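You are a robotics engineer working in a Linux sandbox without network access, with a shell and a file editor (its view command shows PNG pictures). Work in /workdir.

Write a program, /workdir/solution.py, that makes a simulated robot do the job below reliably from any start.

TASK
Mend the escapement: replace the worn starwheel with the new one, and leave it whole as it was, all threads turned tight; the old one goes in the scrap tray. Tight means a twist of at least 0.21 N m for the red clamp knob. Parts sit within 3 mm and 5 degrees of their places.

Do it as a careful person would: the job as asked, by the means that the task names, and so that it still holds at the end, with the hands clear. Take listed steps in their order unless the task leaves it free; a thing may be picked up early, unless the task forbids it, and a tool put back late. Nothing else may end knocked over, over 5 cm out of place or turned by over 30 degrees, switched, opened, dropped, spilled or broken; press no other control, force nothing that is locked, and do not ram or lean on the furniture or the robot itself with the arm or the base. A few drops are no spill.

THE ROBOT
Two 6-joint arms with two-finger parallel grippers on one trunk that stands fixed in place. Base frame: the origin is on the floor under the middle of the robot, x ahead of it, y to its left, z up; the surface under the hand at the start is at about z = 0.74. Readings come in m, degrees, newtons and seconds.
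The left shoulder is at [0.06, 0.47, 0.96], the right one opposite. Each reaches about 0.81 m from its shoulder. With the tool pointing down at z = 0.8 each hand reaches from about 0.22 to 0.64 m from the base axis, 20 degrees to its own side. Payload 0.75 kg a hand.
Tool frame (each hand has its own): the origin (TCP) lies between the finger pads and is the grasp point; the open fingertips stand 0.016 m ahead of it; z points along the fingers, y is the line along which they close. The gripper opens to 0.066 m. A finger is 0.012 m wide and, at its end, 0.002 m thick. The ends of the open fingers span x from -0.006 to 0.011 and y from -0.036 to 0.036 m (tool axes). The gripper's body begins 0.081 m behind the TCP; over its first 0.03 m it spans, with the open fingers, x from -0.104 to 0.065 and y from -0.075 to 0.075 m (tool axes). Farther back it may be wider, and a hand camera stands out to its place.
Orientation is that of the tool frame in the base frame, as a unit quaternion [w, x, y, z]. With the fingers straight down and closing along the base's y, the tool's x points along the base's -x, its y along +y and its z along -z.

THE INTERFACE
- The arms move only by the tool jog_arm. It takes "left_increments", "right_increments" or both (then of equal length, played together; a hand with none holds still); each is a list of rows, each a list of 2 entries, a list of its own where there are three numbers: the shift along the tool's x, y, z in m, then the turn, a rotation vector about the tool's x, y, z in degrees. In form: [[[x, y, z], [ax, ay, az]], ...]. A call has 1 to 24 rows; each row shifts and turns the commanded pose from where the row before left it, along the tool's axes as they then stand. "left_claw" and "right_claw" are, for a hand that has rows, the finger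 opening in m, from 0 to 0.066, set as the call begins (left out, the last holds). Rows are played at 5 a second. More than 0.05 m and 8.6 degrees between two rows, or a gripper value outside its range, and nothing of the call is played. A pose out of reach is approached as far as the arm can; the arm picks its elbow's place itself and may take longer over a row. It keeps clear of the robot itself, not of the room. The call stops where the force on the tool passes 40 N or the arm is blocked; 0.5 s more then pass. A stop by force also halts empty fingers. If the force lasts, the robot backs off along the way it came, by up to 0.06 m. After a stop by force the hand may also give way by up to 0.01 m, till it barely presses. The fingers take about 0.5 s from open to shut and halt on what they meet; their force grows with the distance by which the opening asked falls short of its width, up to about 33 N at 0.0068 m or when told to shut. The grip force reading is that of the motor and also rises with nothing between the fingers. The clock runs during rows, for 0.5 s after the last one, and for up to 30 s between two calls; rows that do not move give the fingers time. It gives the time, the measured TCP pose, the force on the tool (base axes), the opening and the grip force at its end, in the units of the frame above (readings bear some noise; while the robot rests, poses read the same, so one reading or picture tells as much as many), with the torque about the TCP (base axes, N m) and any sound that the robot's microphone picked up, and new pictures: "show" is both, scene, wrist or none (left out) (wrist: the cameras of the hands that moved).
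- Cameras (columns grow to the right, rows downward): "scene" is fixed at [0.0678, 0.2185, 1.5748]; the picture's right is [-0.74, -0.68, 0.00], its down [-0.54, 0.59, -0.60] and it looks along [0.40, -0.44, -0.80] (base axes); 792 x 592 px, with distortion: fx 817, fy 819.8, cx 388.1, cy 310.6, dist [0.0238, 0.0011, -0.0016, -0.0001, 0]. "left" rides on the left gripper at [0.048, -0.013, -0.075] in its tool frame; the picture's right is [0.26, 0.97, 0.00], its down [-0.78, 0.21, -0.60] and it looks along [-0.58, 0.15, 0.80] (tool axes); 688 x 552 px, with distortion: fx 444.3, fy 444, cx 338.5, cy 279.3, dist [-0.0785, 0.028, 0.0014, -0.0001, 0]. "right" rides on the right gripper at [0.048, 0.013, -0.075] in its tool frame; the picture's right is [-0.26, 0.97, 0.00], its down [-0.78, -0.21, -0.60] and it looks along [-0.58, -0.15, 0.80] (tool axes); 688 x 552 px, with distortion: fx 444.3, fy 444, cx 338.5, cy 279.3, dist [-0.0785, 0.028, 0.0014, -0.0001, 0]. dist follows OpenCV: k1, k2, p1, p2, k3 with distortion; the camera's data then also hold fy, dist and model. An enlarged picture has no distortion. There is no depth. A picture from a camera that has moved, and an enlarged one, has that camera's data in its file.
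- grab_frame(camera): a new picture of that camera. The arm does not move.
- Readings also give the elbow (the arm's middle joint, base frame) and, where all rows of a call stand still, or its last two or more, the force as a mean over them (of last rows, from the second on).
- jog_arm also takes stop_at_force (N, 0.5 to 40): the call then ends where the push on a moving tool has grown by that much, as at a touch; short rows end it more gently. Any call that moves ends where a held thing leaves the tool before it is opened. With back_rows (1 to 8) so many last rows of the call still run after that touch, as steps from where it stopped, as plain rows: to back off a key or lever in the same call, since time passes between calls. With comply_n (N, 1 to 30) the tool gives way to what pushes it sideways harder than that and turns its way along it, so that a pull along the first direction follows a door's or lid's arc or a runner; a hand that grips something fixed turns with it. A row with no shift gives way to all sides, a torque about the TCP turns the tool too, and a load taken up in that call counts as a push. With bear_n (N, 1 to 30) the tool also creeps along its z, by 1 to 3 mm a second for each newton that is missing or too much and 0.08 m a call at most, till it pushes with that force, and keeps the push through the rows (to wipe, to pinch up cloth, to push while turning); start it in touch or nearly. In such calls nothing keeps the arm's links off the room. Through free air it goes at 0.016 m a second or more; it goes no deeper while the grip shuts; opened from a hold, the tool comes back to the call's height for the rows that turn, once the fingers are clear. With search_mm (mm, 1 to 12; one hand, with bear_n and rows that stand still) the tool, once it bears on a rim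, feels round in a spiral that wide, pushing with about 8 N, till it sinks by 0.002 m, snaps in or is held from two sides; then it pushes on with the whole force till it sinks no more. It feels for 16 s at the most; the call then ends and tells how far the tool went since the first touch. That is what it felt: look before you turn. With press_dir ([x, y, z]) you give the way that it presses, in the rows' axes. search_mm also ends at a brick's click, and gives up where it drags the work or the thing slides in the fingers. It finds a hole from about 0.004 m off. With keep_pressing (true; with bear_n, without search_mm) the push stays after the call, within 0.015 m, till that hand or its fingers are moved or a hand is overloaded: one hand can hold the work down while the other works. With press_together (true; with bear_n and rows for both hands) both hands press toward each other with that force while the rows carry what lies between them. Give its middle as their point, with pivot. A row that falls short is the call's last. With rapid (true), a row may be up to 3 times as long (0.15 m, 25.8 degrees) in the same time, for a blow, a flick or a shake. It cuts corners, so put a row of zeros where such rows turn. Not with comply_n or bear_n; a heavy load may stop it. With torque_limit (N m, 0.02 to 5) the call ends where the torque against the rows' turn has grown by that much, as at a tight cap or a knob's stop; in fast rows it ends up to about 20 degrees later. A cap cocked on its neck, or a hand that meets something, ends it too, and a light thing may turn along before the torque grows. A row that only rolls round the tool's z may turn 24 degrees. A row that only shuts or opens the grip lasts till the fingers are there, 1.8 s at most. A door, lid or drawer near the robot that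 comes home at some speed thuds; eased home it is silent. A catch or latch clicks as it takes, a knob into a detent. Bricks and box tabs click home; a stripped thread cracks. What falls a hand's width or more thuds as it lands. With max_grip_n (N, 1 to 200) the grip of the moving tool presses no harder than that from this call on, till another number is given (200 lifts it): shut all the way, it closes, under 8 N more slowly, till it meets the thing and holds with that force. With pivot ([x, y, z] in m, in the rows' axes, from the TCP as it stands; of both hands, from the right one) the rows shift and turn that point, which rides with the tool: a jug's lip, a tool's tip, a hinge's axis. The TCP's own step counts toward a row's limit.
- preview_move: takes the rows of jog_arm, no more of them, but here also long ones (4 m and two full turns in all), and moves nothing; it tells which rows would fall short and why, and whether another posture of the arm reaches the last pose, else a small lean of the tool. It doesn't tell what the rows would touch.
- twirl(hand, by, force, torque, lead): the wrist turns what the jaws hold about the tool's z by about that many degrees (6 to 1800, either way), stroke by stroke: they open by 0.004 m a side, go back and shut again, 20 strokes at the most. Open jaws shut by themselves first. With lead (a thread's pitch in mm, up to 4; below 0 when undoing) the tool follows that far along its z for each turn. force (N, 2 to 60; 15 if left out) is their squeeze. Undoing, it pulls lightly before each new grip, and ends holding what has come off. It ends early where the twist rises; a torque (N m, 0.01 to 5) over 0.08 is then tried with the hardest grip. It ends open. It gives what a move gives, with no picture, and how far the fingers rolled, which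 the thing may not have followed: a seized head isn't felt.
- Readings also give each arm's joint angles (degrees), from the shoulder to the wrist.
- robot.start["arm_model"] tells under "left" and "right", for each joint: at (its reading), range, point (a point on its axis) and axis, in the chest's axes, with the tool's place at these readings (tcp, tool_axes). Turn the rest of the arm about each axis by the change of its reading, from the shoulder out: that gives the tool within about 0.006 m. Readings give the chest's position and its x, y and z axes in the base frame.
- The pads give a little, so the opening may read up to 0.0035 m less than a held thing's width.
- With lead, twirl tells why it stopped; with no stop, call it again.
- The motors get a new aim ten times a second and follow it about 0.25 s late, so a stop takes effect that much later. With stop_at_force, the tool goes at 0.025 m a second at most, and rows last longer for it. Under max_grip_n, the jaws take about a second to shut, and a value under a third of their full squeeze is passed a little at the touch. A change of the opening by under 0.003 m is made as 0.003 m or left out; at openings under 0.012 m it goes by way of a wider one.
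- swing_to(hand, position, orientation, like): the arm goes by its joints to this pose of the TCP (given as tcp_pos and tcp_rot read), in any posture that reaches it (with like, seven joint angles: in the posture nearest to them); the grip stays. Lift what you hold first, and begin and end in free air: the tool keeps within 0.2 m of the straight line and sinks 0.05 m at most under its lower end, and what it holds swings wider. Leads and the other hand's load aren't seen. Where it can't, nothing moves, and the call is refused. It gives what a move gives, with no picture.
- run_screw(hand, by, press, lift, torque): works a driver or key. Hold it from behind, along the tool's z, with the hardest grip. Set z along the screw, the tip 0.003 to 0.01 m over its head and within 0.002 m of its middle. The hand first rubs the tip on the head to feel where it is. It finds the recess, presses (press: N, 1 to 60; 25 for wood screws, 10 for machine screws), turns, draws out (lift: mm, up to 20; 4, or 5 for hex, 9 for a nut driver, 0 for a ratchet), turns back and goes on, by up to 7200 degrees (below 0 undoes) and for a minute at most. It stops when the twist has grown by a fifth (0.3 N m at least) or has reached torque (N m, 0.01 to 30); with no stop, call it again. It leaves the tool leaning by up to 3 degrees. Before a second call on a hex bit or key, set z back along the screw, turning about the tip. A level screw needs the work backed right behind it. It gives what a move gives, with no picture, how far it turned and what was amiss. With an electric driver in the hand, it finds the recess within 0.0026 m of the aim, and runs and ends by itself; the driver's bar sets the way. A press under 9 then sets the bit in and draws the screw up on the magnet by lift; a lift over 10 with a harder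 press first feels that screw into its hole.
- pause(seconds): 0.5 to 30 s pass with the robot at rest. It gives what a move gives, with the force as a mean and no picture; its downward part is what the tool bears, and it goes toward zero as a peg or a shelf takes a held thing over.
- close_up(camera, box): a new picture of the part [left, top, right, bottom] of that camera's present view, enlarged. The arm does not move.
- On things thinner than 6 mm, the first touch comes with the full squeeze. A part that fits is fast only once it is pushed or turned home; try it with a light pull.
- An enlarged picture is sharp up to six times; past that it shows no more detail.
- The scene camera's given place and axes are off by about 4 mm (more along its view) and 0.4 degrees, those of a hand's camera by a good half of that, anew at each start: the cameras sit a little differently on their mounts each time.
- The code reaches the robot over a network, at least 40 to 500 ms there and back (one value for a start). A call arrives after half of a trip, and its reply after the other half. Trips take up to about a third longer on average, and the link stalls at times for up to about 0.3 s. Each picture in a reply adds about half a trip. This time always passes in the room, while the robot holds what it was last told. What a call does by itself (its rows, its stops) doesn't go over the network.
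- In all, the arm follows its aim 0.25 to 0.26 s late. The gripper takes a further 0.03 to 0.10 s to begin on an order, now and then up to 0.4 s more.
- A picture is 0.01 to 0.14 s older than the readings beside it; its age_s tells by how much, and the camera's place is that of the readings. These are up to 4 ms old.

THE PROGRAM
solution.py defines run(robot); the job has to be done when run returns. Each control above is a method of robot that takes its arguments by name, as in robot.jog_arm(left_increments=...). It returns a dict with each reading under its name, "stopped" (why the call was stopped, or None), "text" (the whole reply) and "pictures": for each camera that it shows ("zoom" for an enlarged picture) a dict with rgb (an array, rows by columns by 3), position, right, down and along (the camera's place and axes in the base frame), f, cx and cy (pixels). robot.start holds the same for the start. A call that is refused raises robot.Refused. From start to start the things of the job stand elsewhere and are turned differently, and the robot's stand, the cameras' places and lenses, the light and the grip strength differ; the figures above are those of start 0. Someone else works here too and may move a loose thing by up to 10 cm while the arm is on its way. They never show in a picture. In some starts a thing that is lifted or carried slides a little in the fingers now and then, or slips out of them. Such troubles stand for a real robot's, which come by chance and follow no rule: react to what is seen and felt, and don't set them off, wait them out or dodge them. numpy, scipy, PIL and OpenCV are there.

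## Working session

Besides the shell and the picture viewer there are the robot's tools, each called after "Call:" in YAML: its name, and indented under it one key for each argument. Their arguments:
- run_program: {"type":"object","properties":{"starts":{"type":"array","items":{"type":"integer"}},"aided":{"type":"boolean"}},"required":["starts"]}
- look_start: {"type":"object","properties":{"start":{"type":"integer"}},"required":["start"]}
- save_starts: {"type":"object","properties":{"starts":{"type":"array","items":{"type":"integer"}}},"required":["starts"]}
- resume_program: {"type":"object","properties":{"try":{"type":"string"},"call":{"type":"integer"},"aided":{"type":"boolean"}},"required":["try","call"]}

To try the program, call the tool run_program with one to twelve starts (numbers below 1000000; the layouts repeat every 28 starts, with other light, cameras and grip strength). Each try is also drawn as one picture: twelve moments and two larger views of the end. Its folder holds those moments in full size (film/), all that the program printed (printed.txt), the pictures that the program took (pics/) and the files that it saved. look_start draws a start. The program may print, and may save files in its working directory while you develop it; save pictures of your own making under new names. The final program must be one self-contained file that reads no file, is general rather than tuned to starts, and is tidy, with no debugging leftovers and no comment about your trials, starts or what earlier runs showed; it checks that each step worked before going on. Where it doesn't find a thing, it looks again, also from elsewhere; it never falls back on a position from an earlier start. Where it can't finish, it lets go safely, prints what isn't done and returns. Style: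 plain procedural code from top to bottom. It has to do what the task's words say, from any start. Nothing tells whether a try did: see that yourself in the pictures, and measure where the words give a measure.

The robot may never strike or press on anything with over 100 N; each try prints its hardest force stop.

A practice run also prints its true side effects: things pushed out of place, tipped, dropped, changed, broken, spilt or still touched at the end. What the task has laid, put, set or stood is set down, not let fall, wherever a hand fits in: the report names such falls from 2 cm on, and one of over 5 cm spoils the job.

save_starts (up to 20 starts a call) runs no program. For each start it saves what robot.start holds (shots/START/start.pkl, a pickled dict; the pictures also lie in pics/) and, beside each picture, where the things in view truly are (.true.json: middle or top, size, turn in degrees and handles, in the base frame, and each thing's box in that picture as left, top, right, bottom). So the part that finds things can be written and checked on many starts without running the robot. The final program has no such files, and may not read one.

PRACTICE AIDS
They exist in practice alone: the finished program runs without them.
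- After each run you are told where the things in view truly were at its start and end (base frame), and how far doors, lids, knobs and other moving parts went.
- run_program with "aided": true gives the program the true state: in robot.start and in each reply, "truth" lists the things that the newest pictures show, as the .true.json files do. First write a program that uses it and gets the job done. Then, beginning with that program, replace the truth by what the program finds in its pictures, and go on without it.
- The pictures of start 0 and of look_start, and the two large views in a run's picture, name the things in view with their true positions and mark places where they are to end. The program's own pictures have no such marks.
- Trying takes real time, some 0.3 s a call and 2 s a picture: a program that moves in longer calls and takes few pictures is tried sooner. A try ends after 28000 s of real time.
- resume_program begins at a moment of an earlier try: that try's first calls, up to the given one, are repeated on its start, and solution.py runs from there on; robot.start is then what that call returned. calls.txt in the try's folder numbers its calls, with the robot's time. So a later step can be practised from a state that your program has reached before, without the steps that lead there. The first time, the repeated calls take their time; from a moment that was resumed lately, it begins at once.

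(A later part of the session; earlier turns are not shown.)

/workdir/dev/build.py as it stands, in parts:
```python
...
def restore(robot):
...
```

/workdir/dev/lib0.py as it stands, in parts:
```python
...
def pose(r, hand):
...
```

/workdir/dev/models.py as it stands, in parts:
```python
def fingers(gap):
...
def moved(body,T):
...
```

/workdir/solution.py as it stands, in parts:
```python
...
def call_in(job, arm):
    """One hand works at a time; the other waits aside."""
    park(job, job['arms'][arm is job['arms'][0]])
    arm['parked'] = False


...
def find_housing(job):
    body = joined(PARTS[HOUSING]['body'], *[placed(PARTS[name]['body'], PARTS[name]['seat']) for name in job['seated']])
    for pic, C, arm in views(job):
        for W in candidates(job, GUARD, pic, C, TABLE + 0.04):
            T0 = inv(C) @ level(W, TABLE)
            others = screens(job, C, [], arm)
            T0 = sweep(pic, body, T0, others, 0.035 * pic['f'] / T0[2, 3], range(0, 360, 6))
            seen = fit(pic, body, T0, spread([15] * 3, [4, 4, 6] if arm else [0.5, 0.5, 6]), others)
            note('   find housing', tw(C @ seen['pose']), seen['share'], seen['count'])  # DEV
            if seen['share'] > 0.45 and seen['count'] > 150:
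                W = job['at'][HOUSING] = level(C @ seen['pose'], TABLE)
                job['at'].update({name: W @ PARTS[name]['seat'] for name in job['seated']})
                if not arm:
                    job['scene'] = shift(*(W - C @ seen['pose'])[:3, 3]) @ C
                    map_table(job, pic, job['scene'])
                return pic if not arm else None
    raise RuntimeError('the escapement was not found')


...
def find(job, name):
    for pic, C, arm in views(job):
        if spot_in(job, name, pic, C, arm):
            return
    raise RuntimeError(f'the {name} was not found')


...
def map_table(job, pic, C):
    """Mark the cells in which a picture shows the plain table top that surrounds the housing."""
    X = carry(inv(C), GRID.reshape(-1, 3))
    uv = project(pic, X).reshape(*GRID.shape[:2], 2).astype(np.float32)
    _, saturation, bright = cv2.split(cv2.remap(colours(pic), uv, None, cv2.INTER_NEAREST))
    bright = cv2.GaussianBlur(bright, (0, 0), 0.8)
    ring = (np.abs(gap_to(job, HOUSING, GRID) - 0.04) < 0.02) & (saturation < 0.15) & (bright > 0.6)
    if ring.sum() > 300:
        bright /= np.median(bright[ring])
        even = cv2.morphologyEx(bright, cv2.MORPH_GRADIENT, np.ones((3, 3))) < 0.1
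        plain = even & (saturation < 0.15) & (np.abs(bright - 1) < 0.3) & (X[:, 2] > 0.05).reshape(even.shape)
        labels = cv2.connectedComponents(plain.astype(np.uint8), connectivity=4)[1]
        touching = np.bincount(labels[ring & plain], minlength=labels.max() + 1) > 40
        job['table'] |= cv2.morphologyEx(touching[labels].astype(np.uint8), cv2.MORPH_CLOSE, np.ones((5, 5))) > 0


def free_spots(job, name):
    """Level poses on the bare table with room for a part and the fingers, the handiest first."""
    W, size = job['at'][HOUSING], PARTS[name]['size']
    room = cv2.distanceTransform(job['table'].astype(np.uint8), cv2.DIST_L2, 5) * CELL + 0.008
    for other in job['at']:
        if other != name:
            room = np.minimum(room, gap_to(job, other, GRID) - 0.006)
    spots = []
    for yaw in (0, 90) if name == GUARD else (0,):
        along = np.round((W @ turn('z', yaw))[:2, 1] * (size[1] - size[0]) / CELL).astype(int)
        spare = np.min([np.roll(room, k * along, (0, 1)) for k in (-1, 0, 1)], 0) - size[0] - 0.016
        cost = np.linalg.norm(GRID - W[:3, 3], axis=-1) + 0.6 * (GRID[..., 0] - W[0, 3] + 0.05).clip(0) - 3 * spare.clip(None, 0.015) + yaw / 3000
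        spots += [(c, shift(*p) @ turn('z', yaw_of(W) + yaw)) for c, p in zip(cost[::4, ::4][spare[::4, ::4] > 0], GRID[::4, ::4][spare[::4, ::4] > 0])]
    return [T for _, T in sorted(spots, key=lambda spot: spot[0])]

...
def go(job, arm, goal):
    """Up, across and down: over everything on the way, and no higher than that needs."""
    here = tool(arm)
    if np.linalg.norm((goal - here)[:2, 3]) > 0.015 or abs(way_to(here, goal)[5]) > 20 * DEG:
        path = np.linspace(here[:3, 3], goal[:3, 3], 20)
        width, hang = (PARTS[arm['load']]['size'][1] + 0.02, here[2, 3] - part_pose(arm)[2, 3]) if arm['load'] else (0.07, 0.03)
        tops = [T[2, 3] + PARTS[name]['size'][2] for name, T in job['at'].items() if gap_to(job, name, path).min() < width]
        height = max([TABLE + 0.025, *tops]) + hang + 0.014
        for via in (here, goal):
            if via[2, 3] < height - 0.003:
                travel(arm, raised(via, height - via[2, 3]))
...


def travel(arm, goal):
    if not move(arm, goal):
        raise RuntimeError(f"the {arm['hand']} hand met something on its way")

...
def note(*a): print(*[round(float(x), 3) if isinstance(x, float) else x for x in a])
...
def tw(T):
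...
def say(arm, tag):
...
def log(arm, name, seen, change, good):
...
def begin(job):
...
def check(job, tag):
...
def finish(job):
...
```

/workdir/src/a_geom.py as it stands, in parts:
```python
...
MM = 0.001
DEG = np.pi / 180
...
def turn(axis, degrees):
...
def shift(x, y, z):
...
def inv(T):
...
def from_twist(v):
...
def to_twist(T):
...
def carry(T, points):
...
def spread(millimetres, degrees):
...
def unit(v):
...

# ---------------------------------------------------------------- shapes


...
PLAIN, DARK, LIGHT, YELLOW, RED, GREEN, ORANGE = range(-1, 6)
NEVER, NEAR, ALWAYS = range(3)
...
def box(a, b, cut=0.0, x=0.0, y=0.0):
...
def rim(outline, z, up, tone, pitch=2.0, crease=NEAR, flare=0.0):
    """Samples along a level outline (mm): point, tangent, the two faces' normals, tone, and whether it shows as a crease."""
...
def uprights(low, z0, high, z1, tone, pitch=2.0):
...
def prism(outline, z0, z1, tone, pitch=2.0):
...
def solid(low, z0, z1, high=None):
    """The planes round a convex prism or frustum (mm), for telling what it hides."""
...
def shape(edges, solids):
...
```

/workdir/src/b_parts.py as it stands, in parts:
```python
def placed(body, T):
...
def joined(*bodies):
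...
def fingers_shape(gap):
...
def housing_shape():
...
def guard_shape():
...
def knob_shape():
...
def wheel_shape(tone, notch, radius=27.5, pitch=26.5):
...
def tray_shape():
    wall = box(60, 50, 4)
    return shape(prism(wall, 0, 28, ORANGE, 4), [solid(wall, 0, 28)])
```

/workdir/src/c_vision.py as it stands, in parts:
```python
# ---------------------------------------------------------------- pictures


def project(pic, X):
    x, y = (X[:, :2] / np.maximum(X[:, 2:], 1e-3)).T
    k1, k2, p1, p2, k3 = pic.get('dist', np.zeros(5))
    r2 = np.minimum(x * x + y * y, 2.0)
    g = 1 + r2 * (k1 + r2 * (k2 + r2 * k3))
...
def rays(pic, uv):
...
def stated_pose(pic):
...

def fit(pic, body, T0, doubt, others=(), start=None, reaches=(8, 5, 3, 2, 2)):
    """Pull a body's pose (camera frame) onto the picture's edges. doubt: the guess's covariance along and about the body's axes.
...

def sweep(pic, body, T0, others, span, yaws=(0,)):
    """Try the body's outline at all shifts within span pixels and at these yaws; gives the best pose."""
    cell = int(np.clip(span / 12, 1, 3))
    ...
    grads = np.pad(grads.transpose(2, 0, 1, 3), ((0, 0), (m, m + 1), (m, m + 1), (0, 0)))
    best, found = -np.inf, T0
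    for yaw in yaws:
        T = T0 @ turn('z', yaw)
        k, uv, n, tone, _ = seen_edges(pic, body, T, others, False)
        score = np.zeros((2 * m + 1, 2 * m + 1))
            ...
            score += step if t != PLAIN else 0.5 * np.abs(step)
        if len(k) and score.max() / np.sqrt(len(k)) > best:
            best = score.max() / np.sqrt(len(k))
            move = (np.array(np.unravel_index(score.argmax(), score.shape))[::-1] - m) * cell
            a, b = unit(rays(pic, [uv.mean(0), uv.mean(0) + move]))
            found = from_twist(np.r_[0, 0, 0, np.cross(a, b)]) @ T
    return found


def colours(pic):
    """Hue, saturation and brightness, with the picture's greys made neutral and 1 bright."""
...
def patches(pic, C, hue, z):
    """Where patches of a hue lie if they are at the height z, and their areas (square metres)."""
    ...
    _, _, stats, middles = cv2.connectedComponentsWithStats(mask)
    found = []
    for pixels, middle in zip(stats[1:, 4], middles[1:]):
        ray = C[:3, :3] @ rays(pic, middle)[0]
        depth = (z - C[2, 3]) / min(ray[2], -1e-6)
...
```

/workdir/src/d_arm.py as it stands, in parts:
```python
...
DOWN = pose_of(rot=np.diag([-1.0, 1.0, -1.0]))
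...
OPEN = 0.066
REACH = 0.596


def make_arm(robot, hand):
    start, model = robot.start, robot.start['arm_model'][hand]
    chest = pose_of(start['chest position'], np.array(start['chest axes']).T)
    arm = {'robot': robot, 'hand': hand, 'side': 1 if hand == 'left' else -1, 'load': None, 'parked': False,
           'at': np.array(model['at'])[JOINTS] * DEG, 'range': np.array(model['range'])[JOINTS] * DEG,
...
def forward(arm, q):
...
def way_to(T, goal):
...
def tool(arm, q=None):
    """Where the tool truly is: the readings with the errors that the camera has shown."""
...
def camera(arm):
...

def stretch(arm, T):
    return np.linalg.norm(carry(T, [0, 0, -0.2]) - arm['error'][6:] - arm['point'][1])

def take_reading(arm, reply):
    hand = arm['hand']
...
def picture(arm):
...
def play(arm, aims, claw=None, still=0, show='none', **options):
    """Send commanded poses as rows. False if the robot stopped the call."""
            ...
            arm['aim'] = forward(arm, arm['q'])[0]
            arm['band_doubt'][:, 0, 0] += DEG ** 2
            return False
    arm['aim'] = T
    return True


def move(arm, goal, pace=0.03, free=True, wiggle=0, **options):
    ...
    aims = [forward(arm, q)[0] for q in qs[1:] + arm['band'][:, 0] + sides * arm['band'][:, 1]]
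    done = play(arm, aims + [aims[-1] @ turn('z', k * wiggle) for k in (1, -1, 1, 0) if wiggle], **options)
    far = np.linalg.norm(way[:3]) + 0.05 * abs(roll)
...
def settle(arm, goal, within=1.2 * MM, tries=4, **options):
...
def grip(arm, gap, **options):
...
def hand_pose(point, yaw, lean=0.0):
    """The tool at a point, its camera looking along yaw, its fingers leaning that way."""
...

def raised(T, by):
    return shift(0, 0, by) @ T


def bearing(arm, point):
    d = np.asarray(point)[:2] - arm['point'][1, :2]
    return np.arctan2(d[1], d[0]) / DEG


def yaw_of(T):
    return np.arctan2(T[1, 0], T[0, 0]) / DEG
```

View /tmp/a.png

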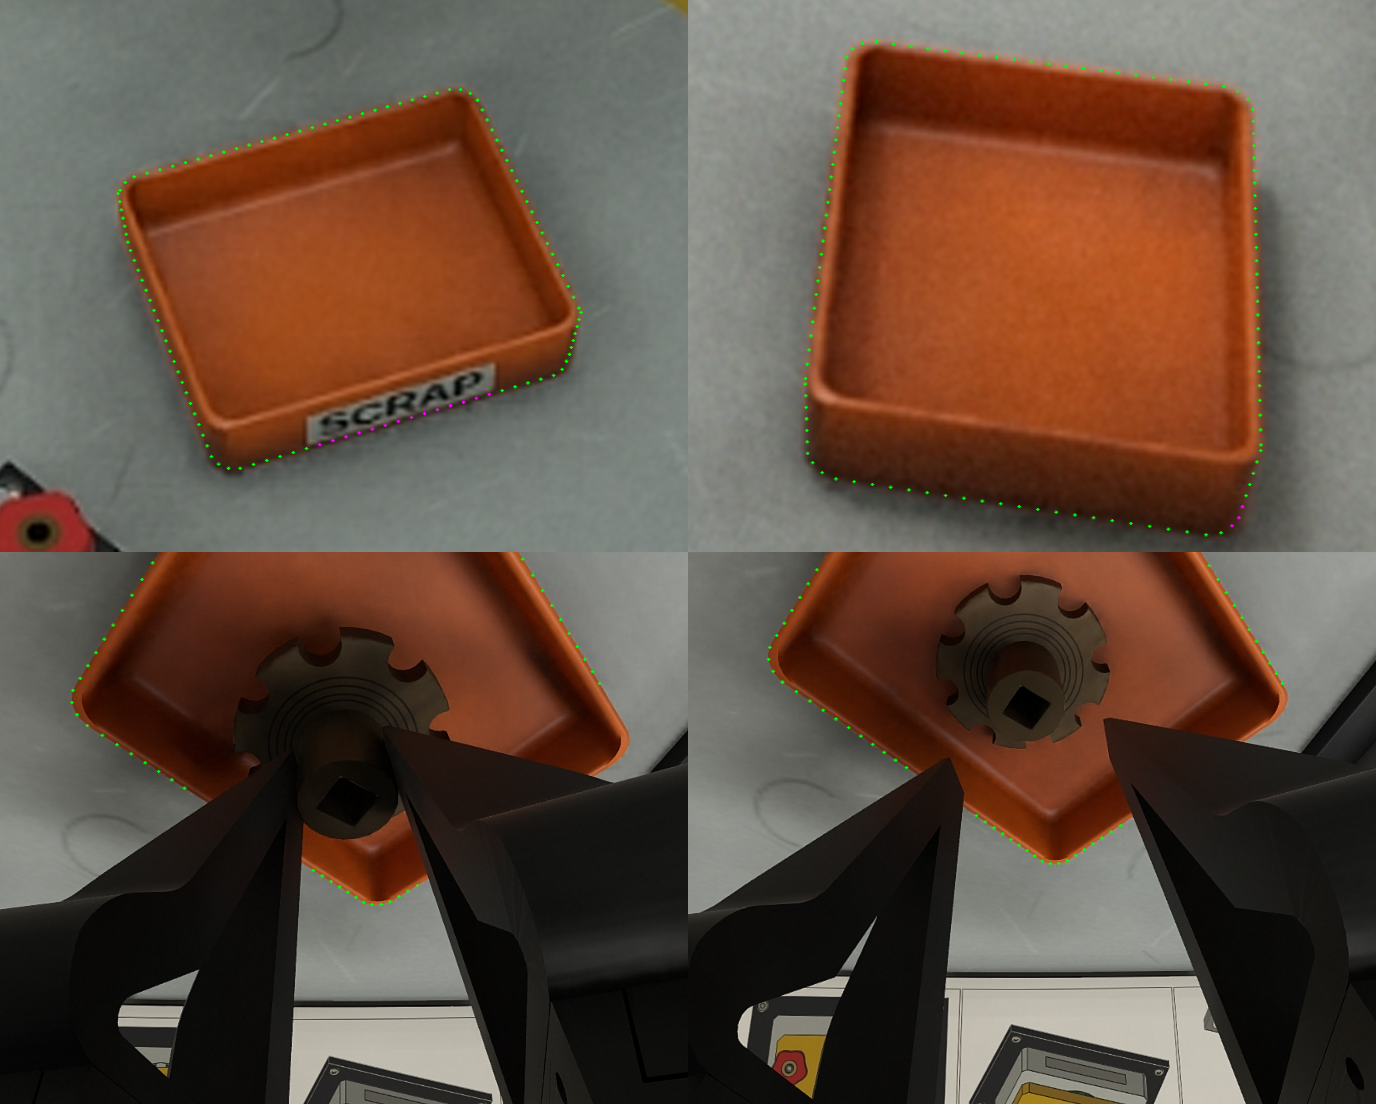

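```bash
cd /workdir && cp -r src /tmp/src_old && python - <<'E'
import re
def sub(path, old, new, count=1):
    s=open(path).read(); assert old in s, (path, old); open(path,'w').write(s.replace(old,new,count))
sub('src/b_parts.py','''    wall = box(60, 50, 4)
    return shape(prism(wall, 0, 28, ORANGE, 4), [solid(wall, 0, 28)])''','''    low, top = box(58, 47.9, 4.8), box(59.8, 49.9, 4.8)
    edges = rim(top, 26, 1, ORANGE, 4, NEVER) + rim(low, 0, -1, ORANGE, 4, NEVER) + uprights(low, 0, top, 26, ORANGE, 4)
    return shape(edges, [solid(low, 0, 26, top)])''')
sub('src/c_vision.py','''def sweep(pic, body, T0, others, span, yaws=(0,)):
    """Try the body's outline at all shifts within span pixels and at these yaws; gives the best pose."""''','''def sweep(pic, body, poses, others, span):
    """Try the body's outline in each pose at all shifts within span pixels; gives the shifted poses, the best first."""''')
sub('src/c_vision.py','''    best, found = -np.inf, T0
    for yaw in yaws:
        T = T0 @ turn('z', yaw)
        k, uv''','''    found = []
    for T in poses:
        k, uv''')
sub('src/c_vision.py','''        if len(k) and score.max() / np.sqrt(len(k)) > best:
            best = score.max() / np.sqrt(len(k))
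            move = (np.array(np.unravel_index(score.argmax(), score.shape))[::-1] - m) * cell
            a, b = unit(rays(pic, [uv.mean(0), uv.mean(0) + move]))
            found = from_twist(np.r_[0, 0, 0, np.cross(a, b)]) @ T
    return found
''','''        if len(k):
            move = (np.array(np.unravel_index(score.argmax(), score.shape))[::-1] - m) * cell
            a, b = unit(rays(pic, [uv.mean(0), uv.mean(0) + move]))
            T = from_twist(np.r_[0, 0, 0, np.cross(a, b)]) @ T
        found.append((-score.max() / np.sqrt(len(k) + 1), T))
    return [T for _, T in sorted(found, key=lambda item: item[0])]
''')
sub('src/a_geom.py','''# ---------------------------------------------------------------- shapes
''','''
def raised(T, by):
    return shift(0, 0, by) @ T


def turned(T, yaws):
    return [T @ turn('z', yaw) for yaw in yaws]


def yaw_of(T):
    return np.arctan2(T[..., 1, 0], T[..., 0, 0]) / DEG


def tilt_of(T):
    return np.arccos(T[..., 2, 2].clip(-1, 1)) / DEG


def wrapped(angle, period=360):
    return (angle + period / 2) % period - period / 2


def level(T, z):
    return shift(T[0, 3], T[1, 3], z) @ turn('z', yaw_of(T))

# ---------------------------------------------------------------- shapes
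''')
s=open('src/d_arm.py').read()
s=s[:s.index('\n\ndef raised')]+'''

def bearing(arm, point):
    d = point - arm['point'][1]
    return np.arctan2(d[..., 1], d[..., 0]) / DEG


def strain(arm, T):
    """How awkward tool poses are for an arm; infinite where they, or the air above them, are out of reach."""
    wrist = T[..., :3, 3] - 0.2 * T[..., :3, 2] - arm['error'][6:] - arm['point'][1]
    far = np.maximum(np.linalg.norm(wrist, axis=-1), np.linalg.norm(wrist + (0, 0, 0.035), axis=-1))
    twist, tilt = np.abs(wrapped(yaw_of(T @ DOWN) - bearing(arm, T[..., :3, 3]))), tilt_of(T @ DOWN)
    return np.where((far > REACH) | (twist > 150) | (tilt > 52), np.inf, twist / 30 + (far - 0.57).clip(0) * 150 + tilt / 8)


def roll_of(arm):
    return arm['q'][5] * forward(arm, arm['q'])[1][5, 5] / DEG


def roll(arm, to, pace=23, **options):
    """Turn the last joint alone, counter-clockwise from above as the angle grows."""
    by = to - roll_of(arm)
    return play(arm, turned(arm['aim'], np.linspace(0, -by, int(abs(by) / pace) + 2)[1:]), **options)


def relax(arm):
    """Stop pushing: order each joint to where it is."""
    play(arm, [forward(arm, arm['q'] + arm['band'][:, 0])[0]])
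'''
a=s.index('def stretch'); b=s.index('def take_reading'); s=s[:a]+s[b:]
s=s.replace('''REACH = 0.596

''','''REACH = 0.596


class Setback(Exception):
    """A step went wrong in a way that a fresh look and another try may mend."""

''')
s=s.replace('''            arm['band_doubt'][:, 0, 0] += DEG ** 2
            return False
''','''            arm['band_doubt'][:, 0, 0] += DEG ** 2
            if 'left the tool' in reply['stopped']:
                arm['slipped'] = True
                raise Setback(f"something slipped out of the {arm['hand']} hand")
            return False
''')
s=s.replace("'load': None, 'parked': False,","'load': None, 'slipped': False, 'parked': False,")
s=s.replace("aims + [aims[-1] @ turn('z', k * wiggle) for k in (1, -1, 1, 0) if wiggle]","aims + turned(aims[-1], [wiggle, -wiggle, wiggle, 0] if wiggle else [])")
open('src/d_arm.py','w').write(s)
E
cat > src/e_look.py <<'E'

# ---------------------------------------------------------------- sighting things


TABLE, TRAY_FLOOR = 0.74, 0.744
HOUSING, KNOB, GUARD, WORN, NEW, TRAY = 'housing', 'red clamp knob', 'yellow guard', 'worn starwheel', 'new starwheel', 'scrap tray'
SEATED, ON_TABLE, IN_TRAY, ASTRAY = 'on the housing', 'on the table', 'in the tray', 'astray'
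WHEEL = {'size': (0.028, 0.028, 0.030), 'area': 2e-3, 'period': 90, 'twins': (0, 45),
         'seat': shift(0, 0, 0.026), 'entry': 0.016, 'hold': (0.003, 0.008, 0.018), 'width': 0.022}
PARTS = {
    HOUSING: {'body': housing_shape(), 'size': (0.058, 0.082, 0.055)},
    KNOB: {'body': knob_shape(), 'size': (0.015, 0.015, 0.025), 'hue': (-12, 9, 0.5), 'area': 7e-4, 'period': 72, 'twins': (0, 24, 48),
           'seat': shift(0, -0.0441, 0.045), 'entry': 0.0093, 'hold': (0, 0.0047, 0.0188), 'width': 0.028},
    GUARD: {'body': guard_shape(), 'size': (0.025, 0.056, 0.011), 'hue': (37, 54, 0.58), 'area': 4.5e-3, 'period': 180, 'twins': (0,),
            'seat': shift(0, 0, 0.034), 'entry': 0.0203, 'hold': (-0.005, 0.012, 0.0055), 'width': 0.050},
    WORN: {**WHEEL, 'body': wheel_shape(PLAIN, 5), 'hue': (20, 38, 0.33)},
    NEW: {**WHEEL, 'body': wheel_shape(GREEN, 4.17), 'hue': (120, 152, 0.38)},
    TRAY: {'body': tray_shape(), 'size': (0.060, 0.050, 0.028), 'hue': (11, 24, 0.55), 'area': 1.2e-2, 'period': 180, 'twins': (0,)}}


def seat_of(job, name):
    return job['at'][HOUSING] @ PARTS[name]['seat']


def seated(job):
    return [name for name, place in job['place'].items() if place == SEATED]


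def screens(job, C, but, arm=None):
    """What may stand between a camera and a thing: the other things, and the hand's own fingers and load."""
    others = [(PARTS[name]['body'], inv(C) @ T, 0.3 * MM) for name, T in job['at'].items() if name not in (TRAY, *but)]
    if arm:
        others.append((fingers_shape(arm['gap']), inv(arm['mount']), 1 * MM))
        if arm['load'] and arm['load'] not in but:
            others.append((PARTS[arm['load']]['body'], inv(arm['mount']) @ arm['hold'], 1.5 * MM))
    return others


def calibrate(arm):
    """The camera's true place on the hand, from where it sees the fingers."""
    pic, body, T0 = picture(arm), fingers_shape(arm['gap']), inv(arm['mount'])
    first = arm['mount_doubt'][0, 0] > (2 * MM) ** 2
    seen = fit(pic, body, T0, arm['mount_doubt'], start=sweep(pic, body, [T0], (), 24)[0] if first else None)
    note('   mount', arm['hand'], tw(arm['stated_mount'] @ seen['pose']), seen['share'], seen['count'])  # DEV
    if seen['share'] > 0.55:
        arm['mount'], arm['mount_doubt'] = inv(seen['pose']), seen['doubt'] + spread([0.3] * 3, [0.02] * 3)


def sensitivity(arm, W):
    """How the arm's errors show in the pose at which its camera sees a thing at W."""
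    J = np.c_[forward(arm, arm['q'] + arm['error'][:6])[1], np.eye(6)[:, :3]]
    return -np.vstack([W[:3, :3].T @ (J[:3] + np.cross(J[3:].T, W[:3, 3] - tool(arm)[:3, 3]).T), W[:3, :3].T @ J[3:]])


def arm_doubt(arm, W):
    H = sensitivity(arm, W)
    return H @ arm['error_doubt'] @ H.T


def learn(arm, W, doubt, seen):
    """Put the arm's errors right by a sighting of a thing that was expected at W."""
    gain = arm['error_doubt'] @ sensitivity(arm, W).T @ np.linalg.inv(doubt)
    for _ in range(2):
        arm['error'] += gain @ to_twist(inv(W) @ camera(arm) @ seen['pose'])
    arm['error_doubt'] = arm['error_doubt'] - gain @ (doubt - seen['doubt']) @ gain.T


def pixels(pic, T, length):
    return min(110, length * pic['f'] / max(T[2, 3], 0.08))


def whole_shape(job):
    return joined(PARTS[HOUSING]['body'], *[placed(PARTS[name]['body'], PARTS[name]['seat']) for name in seated(job)])


def sight_housing(job, arm):
    """The housing is fixed to the table, so each sight of it tells where the hand truly is."""
    W, pic, C = job['at'][HOUSING], picture(arm), camera(arm)
    arm['error_doubt'] += np.diag(np.r_[[0.1 * DEG] * 6, [0.3 * MM] * 3] ** 2)
    body, T0, doubt, wider = PARTS[HOUSING]['body'], inv(C) @ W, arm_doubt(arm, W) + spread([0.02] * 3, [0.02] * 3), 1
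    seen = fit(pic, body, T0, doubt, screens(job, C, [HOUSING], arm))
    if seen['share'] < 0.7:
        whole, others = whole_shape(job), screens(job, C, [HOUSING, *seated(job)], arm)
        span = pixels(pic, T0, 0.005 + 3 * np.sqrt(np.trace(doubt[:2, :2])))
        rough = fit(pic, whole, T0, 4 * doubt, others, sweep(pic, whole, turned(T0, (-4, 0, 4)), others, span)[0], WIDE)['pose']
        again = fit(pic, body, T0, 4 * doubt, screens(job, W @ inv(rough), [HOUSING], arm), rough)
        if again['count'] > seen['count']:
            seen, wider = again, 4
    good = seen['share'] > 0.5 and seen['count'] > 35
    log(arm, HOUSING, seen, tw(inv(T0) @ seen['pose']), good)  # DEV
    if good:
        arm['error_doubt'] *= wider
        learn(arm, W, wider * doubt, seen)
    return good


def fit_part(pic, name, T0, doubt, others, span=0):
    """The best fit of a part near a pose, in any of the turns that look nearly alike; a span (m) widens the search."""
    part, starts = PARTS[name], turned(T0, PARTS[name]['twins'])
    if span:
        starts = [sweep(pic, part['body'], turned(T, (-12, -6, 0, 6, 12)), others, pixels(pic, T0, span))[0] for T in starts]
    fits = [fit(pic, part['body'], T0 @ turn('z', twin), doubt, others, start, WIDE if span else NARROW) for twin, start in zip(part['twins'], starts)]
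    return max(fits, key=lambda seen: seen['count'])


def sight(job, arm, name):
    """Find a standing part in the hand camera's picture, near where it was. What stands level also tells how the hand leans."""
    pic, C, W, place = picture(arm), camera(arm), job['at'][name], job['place'][name]
    own = {SEATED: spread([0.7, 0.7, 2], [0.3, 0.3, 20 if name == KNOB else 2]), ASTRAY: spread([4] * 3, [5] * 3)}.get(place, spread([8, 8, 0.3], [0.3, 0.3, 10]))
    others, doubt = screens(job, C, [name], arm), arm_doubt(arm, W) + own
    seen = fit_part(pic, name, inv(C) @ W, doubt, others)
    if seen['share'] < 0.7 and (place != SEATED or name == KNOB):
        seen = max(seen, fit_part(pic, name, inv(C) @ W, doubt, others, 0.005 if place == SEATED else 0.025), key=lambda s: s['count'])
    good = seen['share'] > 0.55 and seen['count'] > 30
    log(arm, name, seen, tw(inv(W) @ C @ seen['pose']), good)  # DEV
    if good and place in (ON_TABLE, IN_TRAY):
        learn(arm, level(C @ seen['pose'], W[2, 3]), doubt, seen)
        job['at'][name] = level(camera(arm) @ seen['pose'], W[2, 3])
    elif good and (place == ASTRAY or name == KNOB):
        T = C @ seen['pose']
        job['at'][name] = T if place == ASTRAY else level(T, T[2, 3])
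    return good


def sight_load(job, arm):
    """How the held part sits in the fingers."""
    name, pic, T0 = arm['load'], picture(arm), inv(arm['mount']) @ arm['hold']
    others, doubt = screens(job, camera(arm), [name], arm), spread([2, 2, 2], [2, 2, 4])
    seen = fit(pic, PARTS[name]['body'], T0, doubt, others)
    if seen['share'] < 0.7:
        seen = max(seen, fit_part(pic, name, T0, 9 * doubt, others, 0.009), key=lambda s: s['count'])
    good = seen['share'] > 0.5 and seen['count'] > 30
    log(arm, 'held ' + name, seen, tw(inv(T0) @ seen['pose']), good)  # DEV
    if good:
        arm['hold'] = arm['mount'] @ seen['pose']
    return good
E
python - <<'E'
def sub(path, old, new, count=1):
    s=open(path).read(); assert old in s, (path, old); open(path,'w').write(s.replace(old,new,count))
sub('/workdir/src/c_vision.py','''pictures


def project''','''pictures


NARROW, WIDE = (8, 5, 3, 2, 2), (14, 10, 6, 4, 3, 2, 2)


def project''')
sub('/workdir/src/c_vision.py','reaches=(8, 5, 3, 2, 2)','reaches=NARROW')
E
cat > src/f_survey.py <<'E'

# ---------------------------------------------------------------- getting about and finding things


CELL = 0.0025
GRID = np.stack(np.meshgrid(np.arange(0.1, 0.7, CELL), np.arange(-0.45, 0.5, CELL), TABLE, indexing='ij'), -1)[:, :, 0]


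def gap_to(job, name, points):
    """The distance from points to a thing's footprint, seen from above."""
    size, p = np.array(PARTS[name]['size'][:2]), np.abs(carry(inv(level(job['at'][name], TABLE)), points)[..., :2])
    return np.linalg.norm(p, axis=-1) - size[0] if size[0] == size[1] else np.linalg.norm((p - size).clip(0), axis=-1)


def span_of(name, W):
    """The lowest and the highest that a thing reaches."""
    heights = carry(W, PARTS[name]['body']['edges'][:, :3])[:, 2]
    return heights.min(), heights.max()


def part_pose(arm):
    return tool(arm) @ arm['hold']


def travel(arm, goal):
    if not move(arm, goal):
        raise Setback(f"the {arm['hand']} hand met something on its way")


def go(job, arm, goal):
    """Up, across and down: over everything on the way, and no higher than that needs."""
    here, load = tool(arm), arm['load']
    if np.linalg.norm((goal - here)[:2, 3]) > 0.015 or np.linalg.norm(way_to(here, goal)[3:]) > 20 * DEG:
        path = np.linspace(here[:3, 3], goal[:3, 3], 20)
        width, hang = 0.07, 0.03
        if load:
            width, hang = PARTS[load]['size'][1] + 0.02, max(T[2, 3] - span_of(load, T @ arm['hold'])[0] for T in (here, goal))
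        tops = [span_of(name, T)[1] for name, T in job['at'].items() if gap_to(job, name, path).min() < width]
        height = max([TABLE + 0.025, *tops]) + hang + 0.014
        for via in (here, goal):
            if via[2, 3] < height - 0.003:
                travel(arm, raised(via, height - via[2, 3]))
            elif via is goal and here[2, 3] > goal[2, 3] + 0.05:
                travel(arm, raised(via, 0.03))
    travel(arm, goal)


def park(job, arm):
    if not arm['parked']:
        go(job, arm, hand_pose((0.25, 0.34 * arm['side'], TABLE + 0.25), -50 * arm['side']))
        arm['parked'] = True


def call_in(job, arm):
    """One hand works at a time; the other waits aside."""
    park(job, job['arms'][arm is job['arms'][0]])
    arm['parked'] = False


def scene_view(job):
    for arm in job['arms']:
        park(job, arm)
    return dict(job['robot'].grab_frame(camera='scene')['pictures']['scene']), job['scene'], None


def hand_view(job, arm, T):
    call_in(job, arm)
    go(job, arm, T)
    grip(arm, OPEN, show='wrist')
    calibrate(arm)
    if HOUSING in job['at']:
        sight_housing(job, arm)
    return picture(arm), camera(arm), arm


def near_views(job, point):
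    """Pictures from above a point, each with its camera's pose and its arm."""
    for arm in sorted(job['arms'], key=lambda arm: (arm['parked'], -arm['side'] * point[1])):
        for by, height in ((0, 0.12), (60, 0.11), (-60, 0.11), (0, 0.19)):
            T = hand_pose((*point[:2], TABLE + height), bearing(arm, point) + by) @ shift(0.2 * height, 0, 0)
            if strain(arm, raised(T, -0.03)) < np.inf:
                yield hand_view(job, arm, T)


def wide_views(job):
    """Pictures of the whole table: the fixed camera's, then the hands' from high above."""
    yield scene_view(job)
    for x, y, yaw in ((0.28, 0.06, -10), (0.28, 0.24, -10), (0.42, 0.2, -90)):
        for arm in job['arms']:
            yield hand_view(job, arm, hand_pose((x, y * arm['side'], TABLE + 0.22), yaw * arm['side'], -8))


def candidates(job, name, pic, C, z):
    """The places of the patches of a thing's colour, those nearest to its last place first."""
    part, near = PARTS[name], job['at'].get(name, job['at'].get(HOUSING, shift(0.4, 0, 0)))[:3, 3]
    places = [p for p, area in patches(pic, C, part['hue'], z + part['size'][2] / 2) if 0.15 < area / part['area'] < 2.5 and np.linalg.norm((p - near)[:2]) < 0.45]
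    return [shift(p[0], p[1], z) for p in sorted(places, key=lambda p: np.linalg.norm((p - near)[:2]))[:4]]


def find_housing(job):
    body = whole_shape(job)
    for pic, C, arm in wide_views(job):
        for W in candidates(job, GUARD, pic, C, TABLE + 0.04):
            T0, others = inv(C) @ level(W, TABLE), screens(job, C, [], arm)
            T0 = sweep(pic, body, turned(T0, range(0, 360, 6)), others, pixels(pic, T0, 0.035))[0]
            seen = fit(pic, body, T0, spread([15] * 3, [4, 4, 6] if arm else [0.5, 0.5, 6]), others)
            note('   find housing', tw(C @ seen['pose']), seen['share'], seen['count'])  # DEV
            if seen['share'] > 0.45 and seen['count'] > 150:
                W = job['at'][HOUSING] = level(C @ seen['pose'], TABLE)
                job['at'].update({name: seat_of(job, name) for name in seated(job)})
                if not arm:
                    job['scene'] = shift(*(W - C @ seen['pose'])[:3, 3]) @ C
                return
    raise RuntimeError('the escapement was not found')


def spot(job, name, pic, C, arm):
    """Look for a thing at every patch of its colour; note where it is, and what it rests on."""
    part, others, finds = PARTS[name], screens(job, C, [name], arm), []
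    loose = arm and name != TRAY
    for z in (TABLE, TABLE + 0.035) if loose else (TABLE,):
        for W in candidates(job, name, pic, C, z):
            if z == TABLE or gap_to(job, HOUSING, W[:3, 3]) < 0.02:
                poses = turned(inv(C) @ W, np.arange(0, part['period'] / len(part['twins']), 6))
                T0 = sweep(pic, part['body'], poses, others, pixels(pic, poses[0], 0.004 + 0.5 * part['size'][1]))[0]
                finds.append(fit_part(pic, name, T0, spread([15] * 3, [12] * 3) if loose else spread([8, 8, 6], [2, 2, 10]), others, 0.004 if loose else 0))
                note('   spot', name, tw(C @ finds[-1]['pose']), finds[-1]['share'], finds[-1]['count'])  # DEV
    finds = [seen for seen in finds if seen['share'] > 0.55 and seen['count'] > 30]
    if not finds:
        return False
    W = C @ max(finds, key=lambda seen: seen['count'])['pose']
    if name in job['at']:
        off = yaw_of(W) - yaw_of(job['at'][name])
        W = W @ turn('z', wrapped(off, part['period']) - off)
    job['at'][name], job['place'][name] = resting(job, name, W) if loose else (level(W, TABLE), ON_TABLE)
    return True


def resting(job, name, W):
    """What a part at this pose rests on, and its pose made true to that."""
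    off = to_twist(inv(seat_of(job, name)) @ W)
    if tilt_of(W) < 4 and np.hypot(*off[:2]) < 0.002 and -0.002 < off[2] < (0.009 if name == KNOB else 0.002):
        return level(W, W[2, 3]), SEATED
    if tilt_of(W) < 4 and W[2, 3] < TRAY_FLOOR + 0.005 and TRAY in job['at'] and gap_to(job, TRAY, W[:3, 3]) == 0:
        return level(W, TRAY_FLOOR), IN_TRAY
    if tilt_of(W) < 3 and abs(W[2, 3] - TABLE) < 0.003:
        return level(W, TABLE), ON_TABLE
    return W, ASTRAY


def find(job, name):
    views = [near_views(job, job['at'][name][:3, 3])] if name in job['at'] else []
    if not any(spot(job, name, *view) for group in views + [wide_views(job)] for view in group):
        raise RuntimeError(f'the {name} was not found')


def map_table(job, pic, C):
    """Mark the cells in which a picture shows the plain table top that surrounds the housing."""
    X = carry(inv(C), GRID.reshape(-1, 3))
    uv = project(pic, X).reshape(*GRID.shape[:2], 2).astype(np.float32)
    _, saturation, bright = cv2.split(cv2.remap(colours(pic), uv, None, cv2.INTER_NEAREST))
    bright = cv2.GaussianBlur(bright, (0, 0), 0.8)
    ring = (np.abs(gap_to(job, HOUSING, GRID) - 0.04) < 0.02) & (saturation < 0.15) & (bright > 0.6)
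    if ring.sum() > 300:
        bright /= np.median(bright[ring])
        even = cv2.morphologyEx(bright, cv2.MORPH_GRADIENT, np.ones((3, 3))) < 0.1
        plain = even & (saturation < 0.15) & (np.abs(bright - 1) < 0.3) & (X[:, 2] > 0.05).reshape(even.shape)
        labels = cv2.connectedComponents(plain.astype(np.uint8), connectivity=4)[1]
        touching = np.bincount(labels[ring & plain], minlength=labels.max() + 1) > 40
        job['table'] |= cv2.morphologyEx(touching[labels].astype(np.uint8), cv2.MORPH_CLOSE, np.ones((5, 5))) > 0


def look_round(job):
    """The fixed camera tells where the table is bare, and whether something on it has been moved."""
    pic, C, _ = scene_view(job)
    map_table(job, pic, C)
    for name in [name for name, place in job['place'].items() if place == ON_TABLE]:
        last = job['at'].get(name)
        if spot(job, name, pic, C, None) and last is not None and np.linalg.norm((job['at'][name] - last)[:2, 3]) < 0.012:
            job['at'][name] = last
    for name in [name for name in job['place'] if name not in job['at']]:
        find(job, name)


def free_spots(job, name):
    """Level poses on the bare table with room for a part and the fingers, the handiest first."""
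    W, size = job['at'][HOUSING], PARTS[name]['size']
    room = cv2.distanceTransform(job['table'].astype(np.uint8), cv2.DIST_L2, 5) * CELL + 0.008
    for other in job['at']:
        if other != name:
            room = np.minimum(room, gap_to(job, other, GRID) - 0.006)
    spots = []
    for yaw in (0, 90, -90) if name == GUARD else (0,):
        along = np.round((W @ turn('z', yaw))[:2, 1] * (size[1] - size[0]) / CELL).astype(int)
        spare = np.min([np.roll(room, k * along, (0, 1)) for k in (-1, 0, 1)], 0) - size[0] - 0.016
        cost = np.linalg.norm(GRID - W[:3, 3], axis=-1) + 0.6 * (GRID[..., 0] - W[0, 3] + 0.05).clip(0) - 3 * spare.clip(None, 0.015) + abs(yaw) / 3000
        fits, facing = spare[::4, ::4] > 0, turn('z', yaw_of(W) + yaw)
        spots += [(c, shift(*p) @ facing) for c, p in zip(cost[::4, ::4][fits], GRID[::4, ::4][fits])]
    return [T for _, T in sorted(spots, key=lambda item: item[0])]
E
cat > src/g_hands.py <<'E'

# ---------------------------------------------------------------- handling


def opening_for(name):
    return min(OPEN, PARTS[name]['width'] + 0.015)


def holding(arm, name):
    return abs(arm['gap'] - PARTS[name]['width'] + 0.001) < 0.003 and not arm['slipped']


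def grasp_pose(name, W, yaw, lean):
    x, z, height = PARTS[name]['hold']
    tipped = from_twist(np.r_[carry(W, [0, 0, height]), unit(np.cross((0, 0, 1), W[:3, 2])) * tilt_of(W) * DEG])
    return tipped @ hand_pose((0, 0, 0), yaw, lean) @ shift(-x, 0, -z)


def crowding(job, name, T):
    """How many points of the open hand come within 2 mm of the table or of another thing."""
    half = opening_for(name) / 2
    corners = [(x, side * (half + y), z) for side in (1, -1) for x in (-0.03, 0, 0.03) for y, z in ((0.045, -0.04), (0.042, -0.081))]
    corners += [(x, y, -0.081) for x in (-0.104, 0.065) for y in (-0.075, 0, 0.075)]
    points = carry(T, np.vstack([fingers_shape(2 * half)['edges'][::6, :3], corners]))
    near = points[:, 2] < TABLE + 0.001
    for other, W in job['at'].items():
        if other != name and (other != TRAY or gap_to(job, TRAY, T[:3, 3]) > 0):
            P = carry(inv(W), points)
            near |= np.any([(P @ planes[:, :3].T < planes[:, 3] + 0.002).all(1) for planes in PARTS[other]['body']['solids']], 0)
    return near.sum()


def grasps(job, name, W, crowded=True):
    """The ways to take a part at W: their cost, arm, yaw and lean, and the tool's pose on the part."""
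    ways = []
    for arm in job['arms']:
        yaws = yaw_of(W) + np.array([90, -90]) if name == GUARD else bearing(arm, W[:3, 3]) + np.arange(-75, 76, 15)
        for yaw, lean in [(yaw, lean) for yaw in yaws for lean in ((0, 5, 10, 15) if name in (WORN, NEW) else (0,))]:
            T = grasp_pose(name, W, yaw, lean)
            if strain(arm, T) < np.inf:
                ways.append((strain(arm, T) + (2 * crowding(job, name, T) if crowded else 0), arm, yaw, lean, inv(W) @ T))
    return ways


def easiest(ways, goals):
    """The arm, yaw and lean of the easiest grasp that also reaches one of the goals; None if there is none."""
    costs = [cost + strain(arm, np.array(goals) @ T).min() for cost, arm, _, _, T in ways]
    return ways[np.argmin(costs)][1:4] if costs and min(costs) < np.inf else None


def take_hold(job, arm, name, yaw, lean):
    """Come down on a part in steps, looking at each, and shut the fingers on it."""
    call_in(job, arm)
    first, place = job['at'][name], job['place'][name]

    def goal(height):
        W = job['at'][name]
        return grasp_pose(name, W, yaw + wrapped(yaw_of(W) - yaw_of(first)) * (name == GUARD), lean) @ shift(0, 0, -height)
    go(job, arm, raised(goal(0), 0.06))
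    grip(arm, opening_for(name), show='wrist')
    calibrate(arm)
    for height in (0.035, 0.022, 0):
        anchored = sight_housing(job, arm)
        if not sight(job, arm, name) and not (anchored and place == SEATED and name != KNOB):
            raise Setback(f'the {name} is not where it was')
        if np.linalg.norm((job['at'][name] - first)[:2, 3]) > 0.03:
            raise Setback(f'the {name} has been moved')
        settle(arm, goal(height), 2 * MM if height else 1 * MM)
    shut_on(job, arm, name)


def shut_on(job, arm, name):
    grip(arm, 0)
    say(arm, '   gripped')  # DEV
    if not holding(arm, name):
        raise Setback(f'the fingers missed the {name}')
    arm['hold'] = inv(tool(arm)) @ job['at'][name]
    arm['hold'][1, 3] -= carry(arm['hold'], [0, 0, PARTS[name]['hold'][2]])[1]


def lift(job, arm, name):
    by = 0.012 + (PARTS[name]['entry'] if job['place'][name] == SEATED and name != KNOB else 0)
    arm['load'], start = name, tool(arm)
    del job['at'][name], job['place'][name]
    for height in (0.4 * by, by):
        move(arm, raised(start, height), pace=0.006, free=False)
        say(arm, '   lifted')  # DEV
    sight_housing(job, arm)
    check_load(job, arm)


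def check_load(job, arm):
    if not holding(arm, arm['load']) or not sight_load(job, arm):
        raise Setback(f"the {arm['load']} is not in the fingers as it should be")


def lower(arm, goal):
    """Down past a pose until something bears the load; gives how far above the pose that was."""
    for past in (0.004, 0.008, 0.012, 0.016):
        move(arm, raised(goal, -past), pace=0.006, free=False)
        above = tool(arm)[2, 3] - goal[2, 3]
        note('      lower', past, way_to(tool(arm), goal)[:3] / MM, arm['reply'][arm['hand'] + '_force'])  # DEV
        if above + past > 0.003:
            break
    relax(arm)
    return above


def let_go(job, arm, W, place):
    name, arm['load'] = arm['load'], None
    job['at'][name], job['place'][name] = W, place
    grip(arm, opening_for(name))
    move(arm, tool(arm) @ shift(0, 0, -0.035), pace=0.012, show='wrist')
    sight_housing(job, arm)
    if not sight(job, arm, name):
        raise Setback(f'the {name} is not seen {place}')


def nearest_goal(arm, goals):
    costs = strain(arm, np.array(goals) @ inv(arm['hold']))
    if costs.min() == np.inf:
        raise Setback(f"the {arm['load']} is held so that its place is out of reach")
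    return goals[costs.argmin()]


def set_down(job, arm, W, place):
    if place == IN_TRAY:
        go(job, arm, raised(W @ inv(arm['hold']), 0.042))
        if not sight(job, arm, TRAY):
            raise Setback(f'the {TRAY} is not where it was')
        W = shift(*(job['at'][TRAY] - W)[:2, 3], 0) @ W
    go(job, arm, raised(W @ inv(arm['hold']), 0.025))
    sight_housing(job, arm)
    check_load(job, arm)
    settle(arm, raised(W @ inv(arm['hold']), 0.010), 3 * MM)
    if lower(arm, W @ inv(arm['hold'])) > 0.009:
        raise Setback(f"something is in the way under the {arm['load']}")
    let_go(job, arm, level(part_pose(arm), W[2, 3]), place)


def aim_for(arm, W):
    """The tool's pose that brings the held part to W. The knob is turned by the wrist, so there the hand stays plumb."""
    T = W @ inv(arm['hold'])
    if arm['load'] == KNOB:
        T = hand_pose(T[:3, 3], yaw_of(T @ DOWN))
        T = shift(*(W - T @ arm['hold'])[:3, 3]) @ T
    return T


def off_seat(arm, seat):
    """How far the held part's holes are beside their pegs, and how high it is above its seat."""
    miss = to_twist(inv(seat) @ part_pose(arm))
    lever = {KNOB: 0, GUARD: 0.044}.get(arm['load'], 0.006)
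    return np.hypot(abs(miss[0]) + lever * abs(miss[5]), miss[1]), miss[2]


def look_at_both(job, arm):
    sight_housing(job, arm)
    check_load(job, arm)


def insert(job, arm, seat):
    """Hover over the pegs until the camera shows the holes in line, then go down; where it lands on them, try again beside that."""
    name, entry = arm['load'], PARTS[arm['load']]['entry']
    go(job, arm, aim_for(arm, raised(seat, entry + 0.014)))
    look_at_both(job, arm)
    for dx, dy in ((0, 0), (0, 0), (0.7, 0), (-0.7, 0), (0, 0.7), (0, -0.7)):
        aim = seat @ shift(dx * MM, dy * MM, 0)
        for _ in range(4):
            settle(arm, aim_for(arm, raised(aim, entry + 0.004)), 0.7 * MM)
            look_at_both(job, arm)
            note('   hover', np.array(off_seat(arm, aim)) / MM, tw(inv(seat) @ part_pose(arm)))  # DEV
            if off_seat(arm, aim)[0] < 0.7 * MM:
                break
        for height in np.arange(entry + 0.001, -0.007, -0.003):
            move(arm, aim_for(arm, raised(aim, height)), pace=0.003, free=False, wiggle=1)
            note('      down', height / MM, tw(inv(seat) @ part_pose(arm)), arm['reply'][arm['hand'] + '_force'])  # DEV
            if off_seat(arm, seat)[1] - height > 0.0045:
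                break
        relax(arm)
        look_at_both(job, arm)
        note('   stopped', tw(inv(seat) @ part_pose(arm)))  # DEV
        if off_seat(arm, seat)[1] < (entry - 0.0015 if name == KNOB else 0.002):
            return
        move(arm, raised(tool(arm), entry + 0.004 - off_seat(arm, seat)[1]), pace=0.004, free=False)
    raise Setback(f'the {name} does not go home')
E
cat > src/h_task.py <<'E'

# ---------------------------------------------------------------- the job


STROKE = 160
TIGHT = 0.32


def regrip_knob(job, arm, to):
    relax(arm)
    grip(arm, opening_for(KNOB))
    roll(arm, to, show='wrist')
    sight_housing(job, arm)
    if not sight(job, arm, KNOB):
        raise Setback(f'the {KNOB} is not seen on its stud')
    note('   knob height', (job['at'][KNOB] - seat_of(job, KNOB))[:3, 3] / MM)  # DEV
    settle(arm, grasp_pose(KNOB, job['at'][KNOB], yaw_of(tool(arm) @ DOWN), 0), 1 * MM)
    shut_on(job, arm, KNOB)


def knob_height(job):
    return job['at'][KNOB][2, 3] - seat_of(job, KNOB)[2, 3]


def comes_off(arm):
    start = tool(arm)
    move(arm, raised(start, 0.006), pace=0.003, free=False)
    note('   rise', (tool(arm) - start)[:3, 3] / MM, arm['reply'][arm['hand'] + '_force'])  # DEV
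    return tool(arm)[2, 3] - start[2, 3] > 0.0025


def unscrew(job, arm):
    for _ in range(14):
        roll(arm, STROKE)
        if knob_height(job) > 0.003 and comes_off(arm):
            return
        regrip_knob(job, arm, -STROKE)
    raise Setback(f'the {KNOB} does not come off')


def screw_home(job, arm):
    for _ in range(14):
        slow = knob_height(job) < 0.002
        done = roll(arm, -STROKE, 3 if slow else 23, torque_limit=TIGHT)
        say(arm, '   stroke')  # DEV
        if not done:
            return
        regrip_knob(job, arm, STROKE)
    raise Setback(f'the {KNOB} does not get tight')


def goals_for(job, name, place):
    if place == IN_TRAY:
        return turned(level(job['at'][TRAY], TRAY_FLOOR), range(0, 360, 15))
    return turned(seat_of(job, name), range(0, 360, {NEW: 90, GUARD: 360, KNOB: 15}[name]))


def way_by_table(job, name, ways, onward=None):
    """A grasp and the poses at a free spot of the table that it reaches, and from which the onward goals can be reached."""
    for W in free_spots(job, name):
        goals = turned(W, [0] if name == GUARD else range(0, 360, 15))
        way = easiest(ways, goals)
        if way and (not onward or easiest(grasps(job, name, W, False), onward)):
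            return way, goals
    raise RuntimeError(f'there is no room within reach for the {name}')


def set_aside(job, arm):
    name = arm['load']
    move(arm, raised(tool(arm), 0.02), pace=0.006, free=False)
    _, goals = way_by_table(job, name, [(0, arm, 0, 0, inv(arm['hold']))])
    set_down(job, arm, nearest_goal(arm, goals), ON_TABLE)


def transfer(job, name, place):
    """Take a part to its place; if no hand reaches both ends, to a spot of the table from which one does."""
    look_round(job)
    ways = grasps(job, name, job['at'][name])
    goals = None if place == ON_TABLE else goals_for(job, name, place)
    way = goals and easiest(ways, goals)
    if not way:
        (way, goals), place = way_by_table(job, name, ways, goals), ON_TABLE
    arm, yaw, lean = way
    note('PLAN', name, place, arm['hand'], yaw, lean, tw(goals[0]))  # DEV
    take_hold(job, arm, name, yaw, lean)
    if name == KNOB and job['place'][KNOB] == SEATED:
        unscrew(job, arm)
    lift(job, arm, name)
    check(job, name + ' held')  # DEV
    W = nearest_goal(arm, goals)
    if place != SEATED:
        return set_down(job, arm, W, place)
    insert(job, arm, W)
    check(job, name + ' in')  # DEV
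    if name != KNOB:
        return let_go(job, arm, W, SEATED)
    job['at'][KNOB], job['place'][KNOB], arm['load'] = level(part_pose(arm), part_pose(arm)[2, 3]), SEATED, None
    screw_home(job, arm)


def recover(job, name):
    """After a setback: empty the fingers, draw them clear, and find the part again."""
    for arm in job['arms']:
        if arm['load'] and holding(arm, arm['load']):
            set_aside(job, arm)
        elif not arm['parked']:
            if arm['load']:
                job['at'][arm['load']], job['place'][arm['load']] = part_pose(arm), ASTRAY
            arm['load'], arm['slipped'] = None, False
            grip(arm, min(OPEN, arm['gap'] + 0.014))
            move(arm, raised(tool(arm), 0.04), pace=0.012)
            find(job, name)


def bring(job, name, place):
    shaken = False
    for _ in range(10):
        try:
            if shaken:
                recover(job, name)
                shaken = False
                check(job, 'recovered')  # DEV
            if job['place'][name] == place:
                return
            transfer(job, name, place)
            check(job, name + ' ' + job['place'][name])  # DEV
        except Setback as setback:
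            print(f'Trying again: {setback}.')
            check(job, 'setback')  # DEV
            shaken = True
    raise RuntimeError(f'the {name} could not be put {place}')


STEPS = [(KNOB, ON_TABLE), (GUARD, ON_TABLE), (WORN, IN_TRAY), (NEW, SEATED), (GUARD, SEATED), (KNOB, SEATED)]


def run(robot):
    job = {'robot': robot, 'arms': [make_arm(robot, hand) for hand in ('left', 'right')], 'at': {},
           'place': {KNOB: SEATED, GUARD: SEATED, WORN: SEATED, NEW: ON_TABLE, TRAY: ON_TABLE},
           'scene': stated_pose(robot.start['pictures']['scene']), 'table': np.zeros(GRID.shape[:2], bool)}
    begin(job)  # DEV
    find_housing(job)
    for name, place in STEPS:
        bring(job, name, place)
    finish(job)  # DEV
E
cat > /tmp/exp2.py <<'E'
def old_state(job):
    job['place'] = {n: SEATED if n in job['seated'] else IN_TRAY if n == WORN else ON_TABLE for n in job['at'] if n != HOUSING}
    for a in job['arms']: a['slipped'] = False
def screw_home(job, arm):
    for _ in range(14):
        if knob_height(job) < 0.0018:
            check(job, 'near'); return
        done = roll(arm, -STROKE, 23, torque_limit=TIGHT)
        say(arm, '   stroke')
        regrip_knob(job, arm, STROKE)
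def run(robot):
    job = restore(robot); old_state(job)
    arm = job['arms'][1]
    try:
        W = nearest_goal(arm, goals_for(job, GUARD, SEATED))
        insert(job, arm, W); let_go(job, arm, W, SEATED)
    except Setback as s:
        print('SETBACK', s); say(arm, 'now'); recover(job, GUARD); check(job, 'recovered')
    for name, place in STEPS[4:]:
        bring(job, name, place)
    finish(job)
E
python dev/build.py /tmp/exp2.py runs/009_start0/state_199.pkl && python -c "
exec(open('/workdir/solution.py').read())"
```

```text
1282 lines
```

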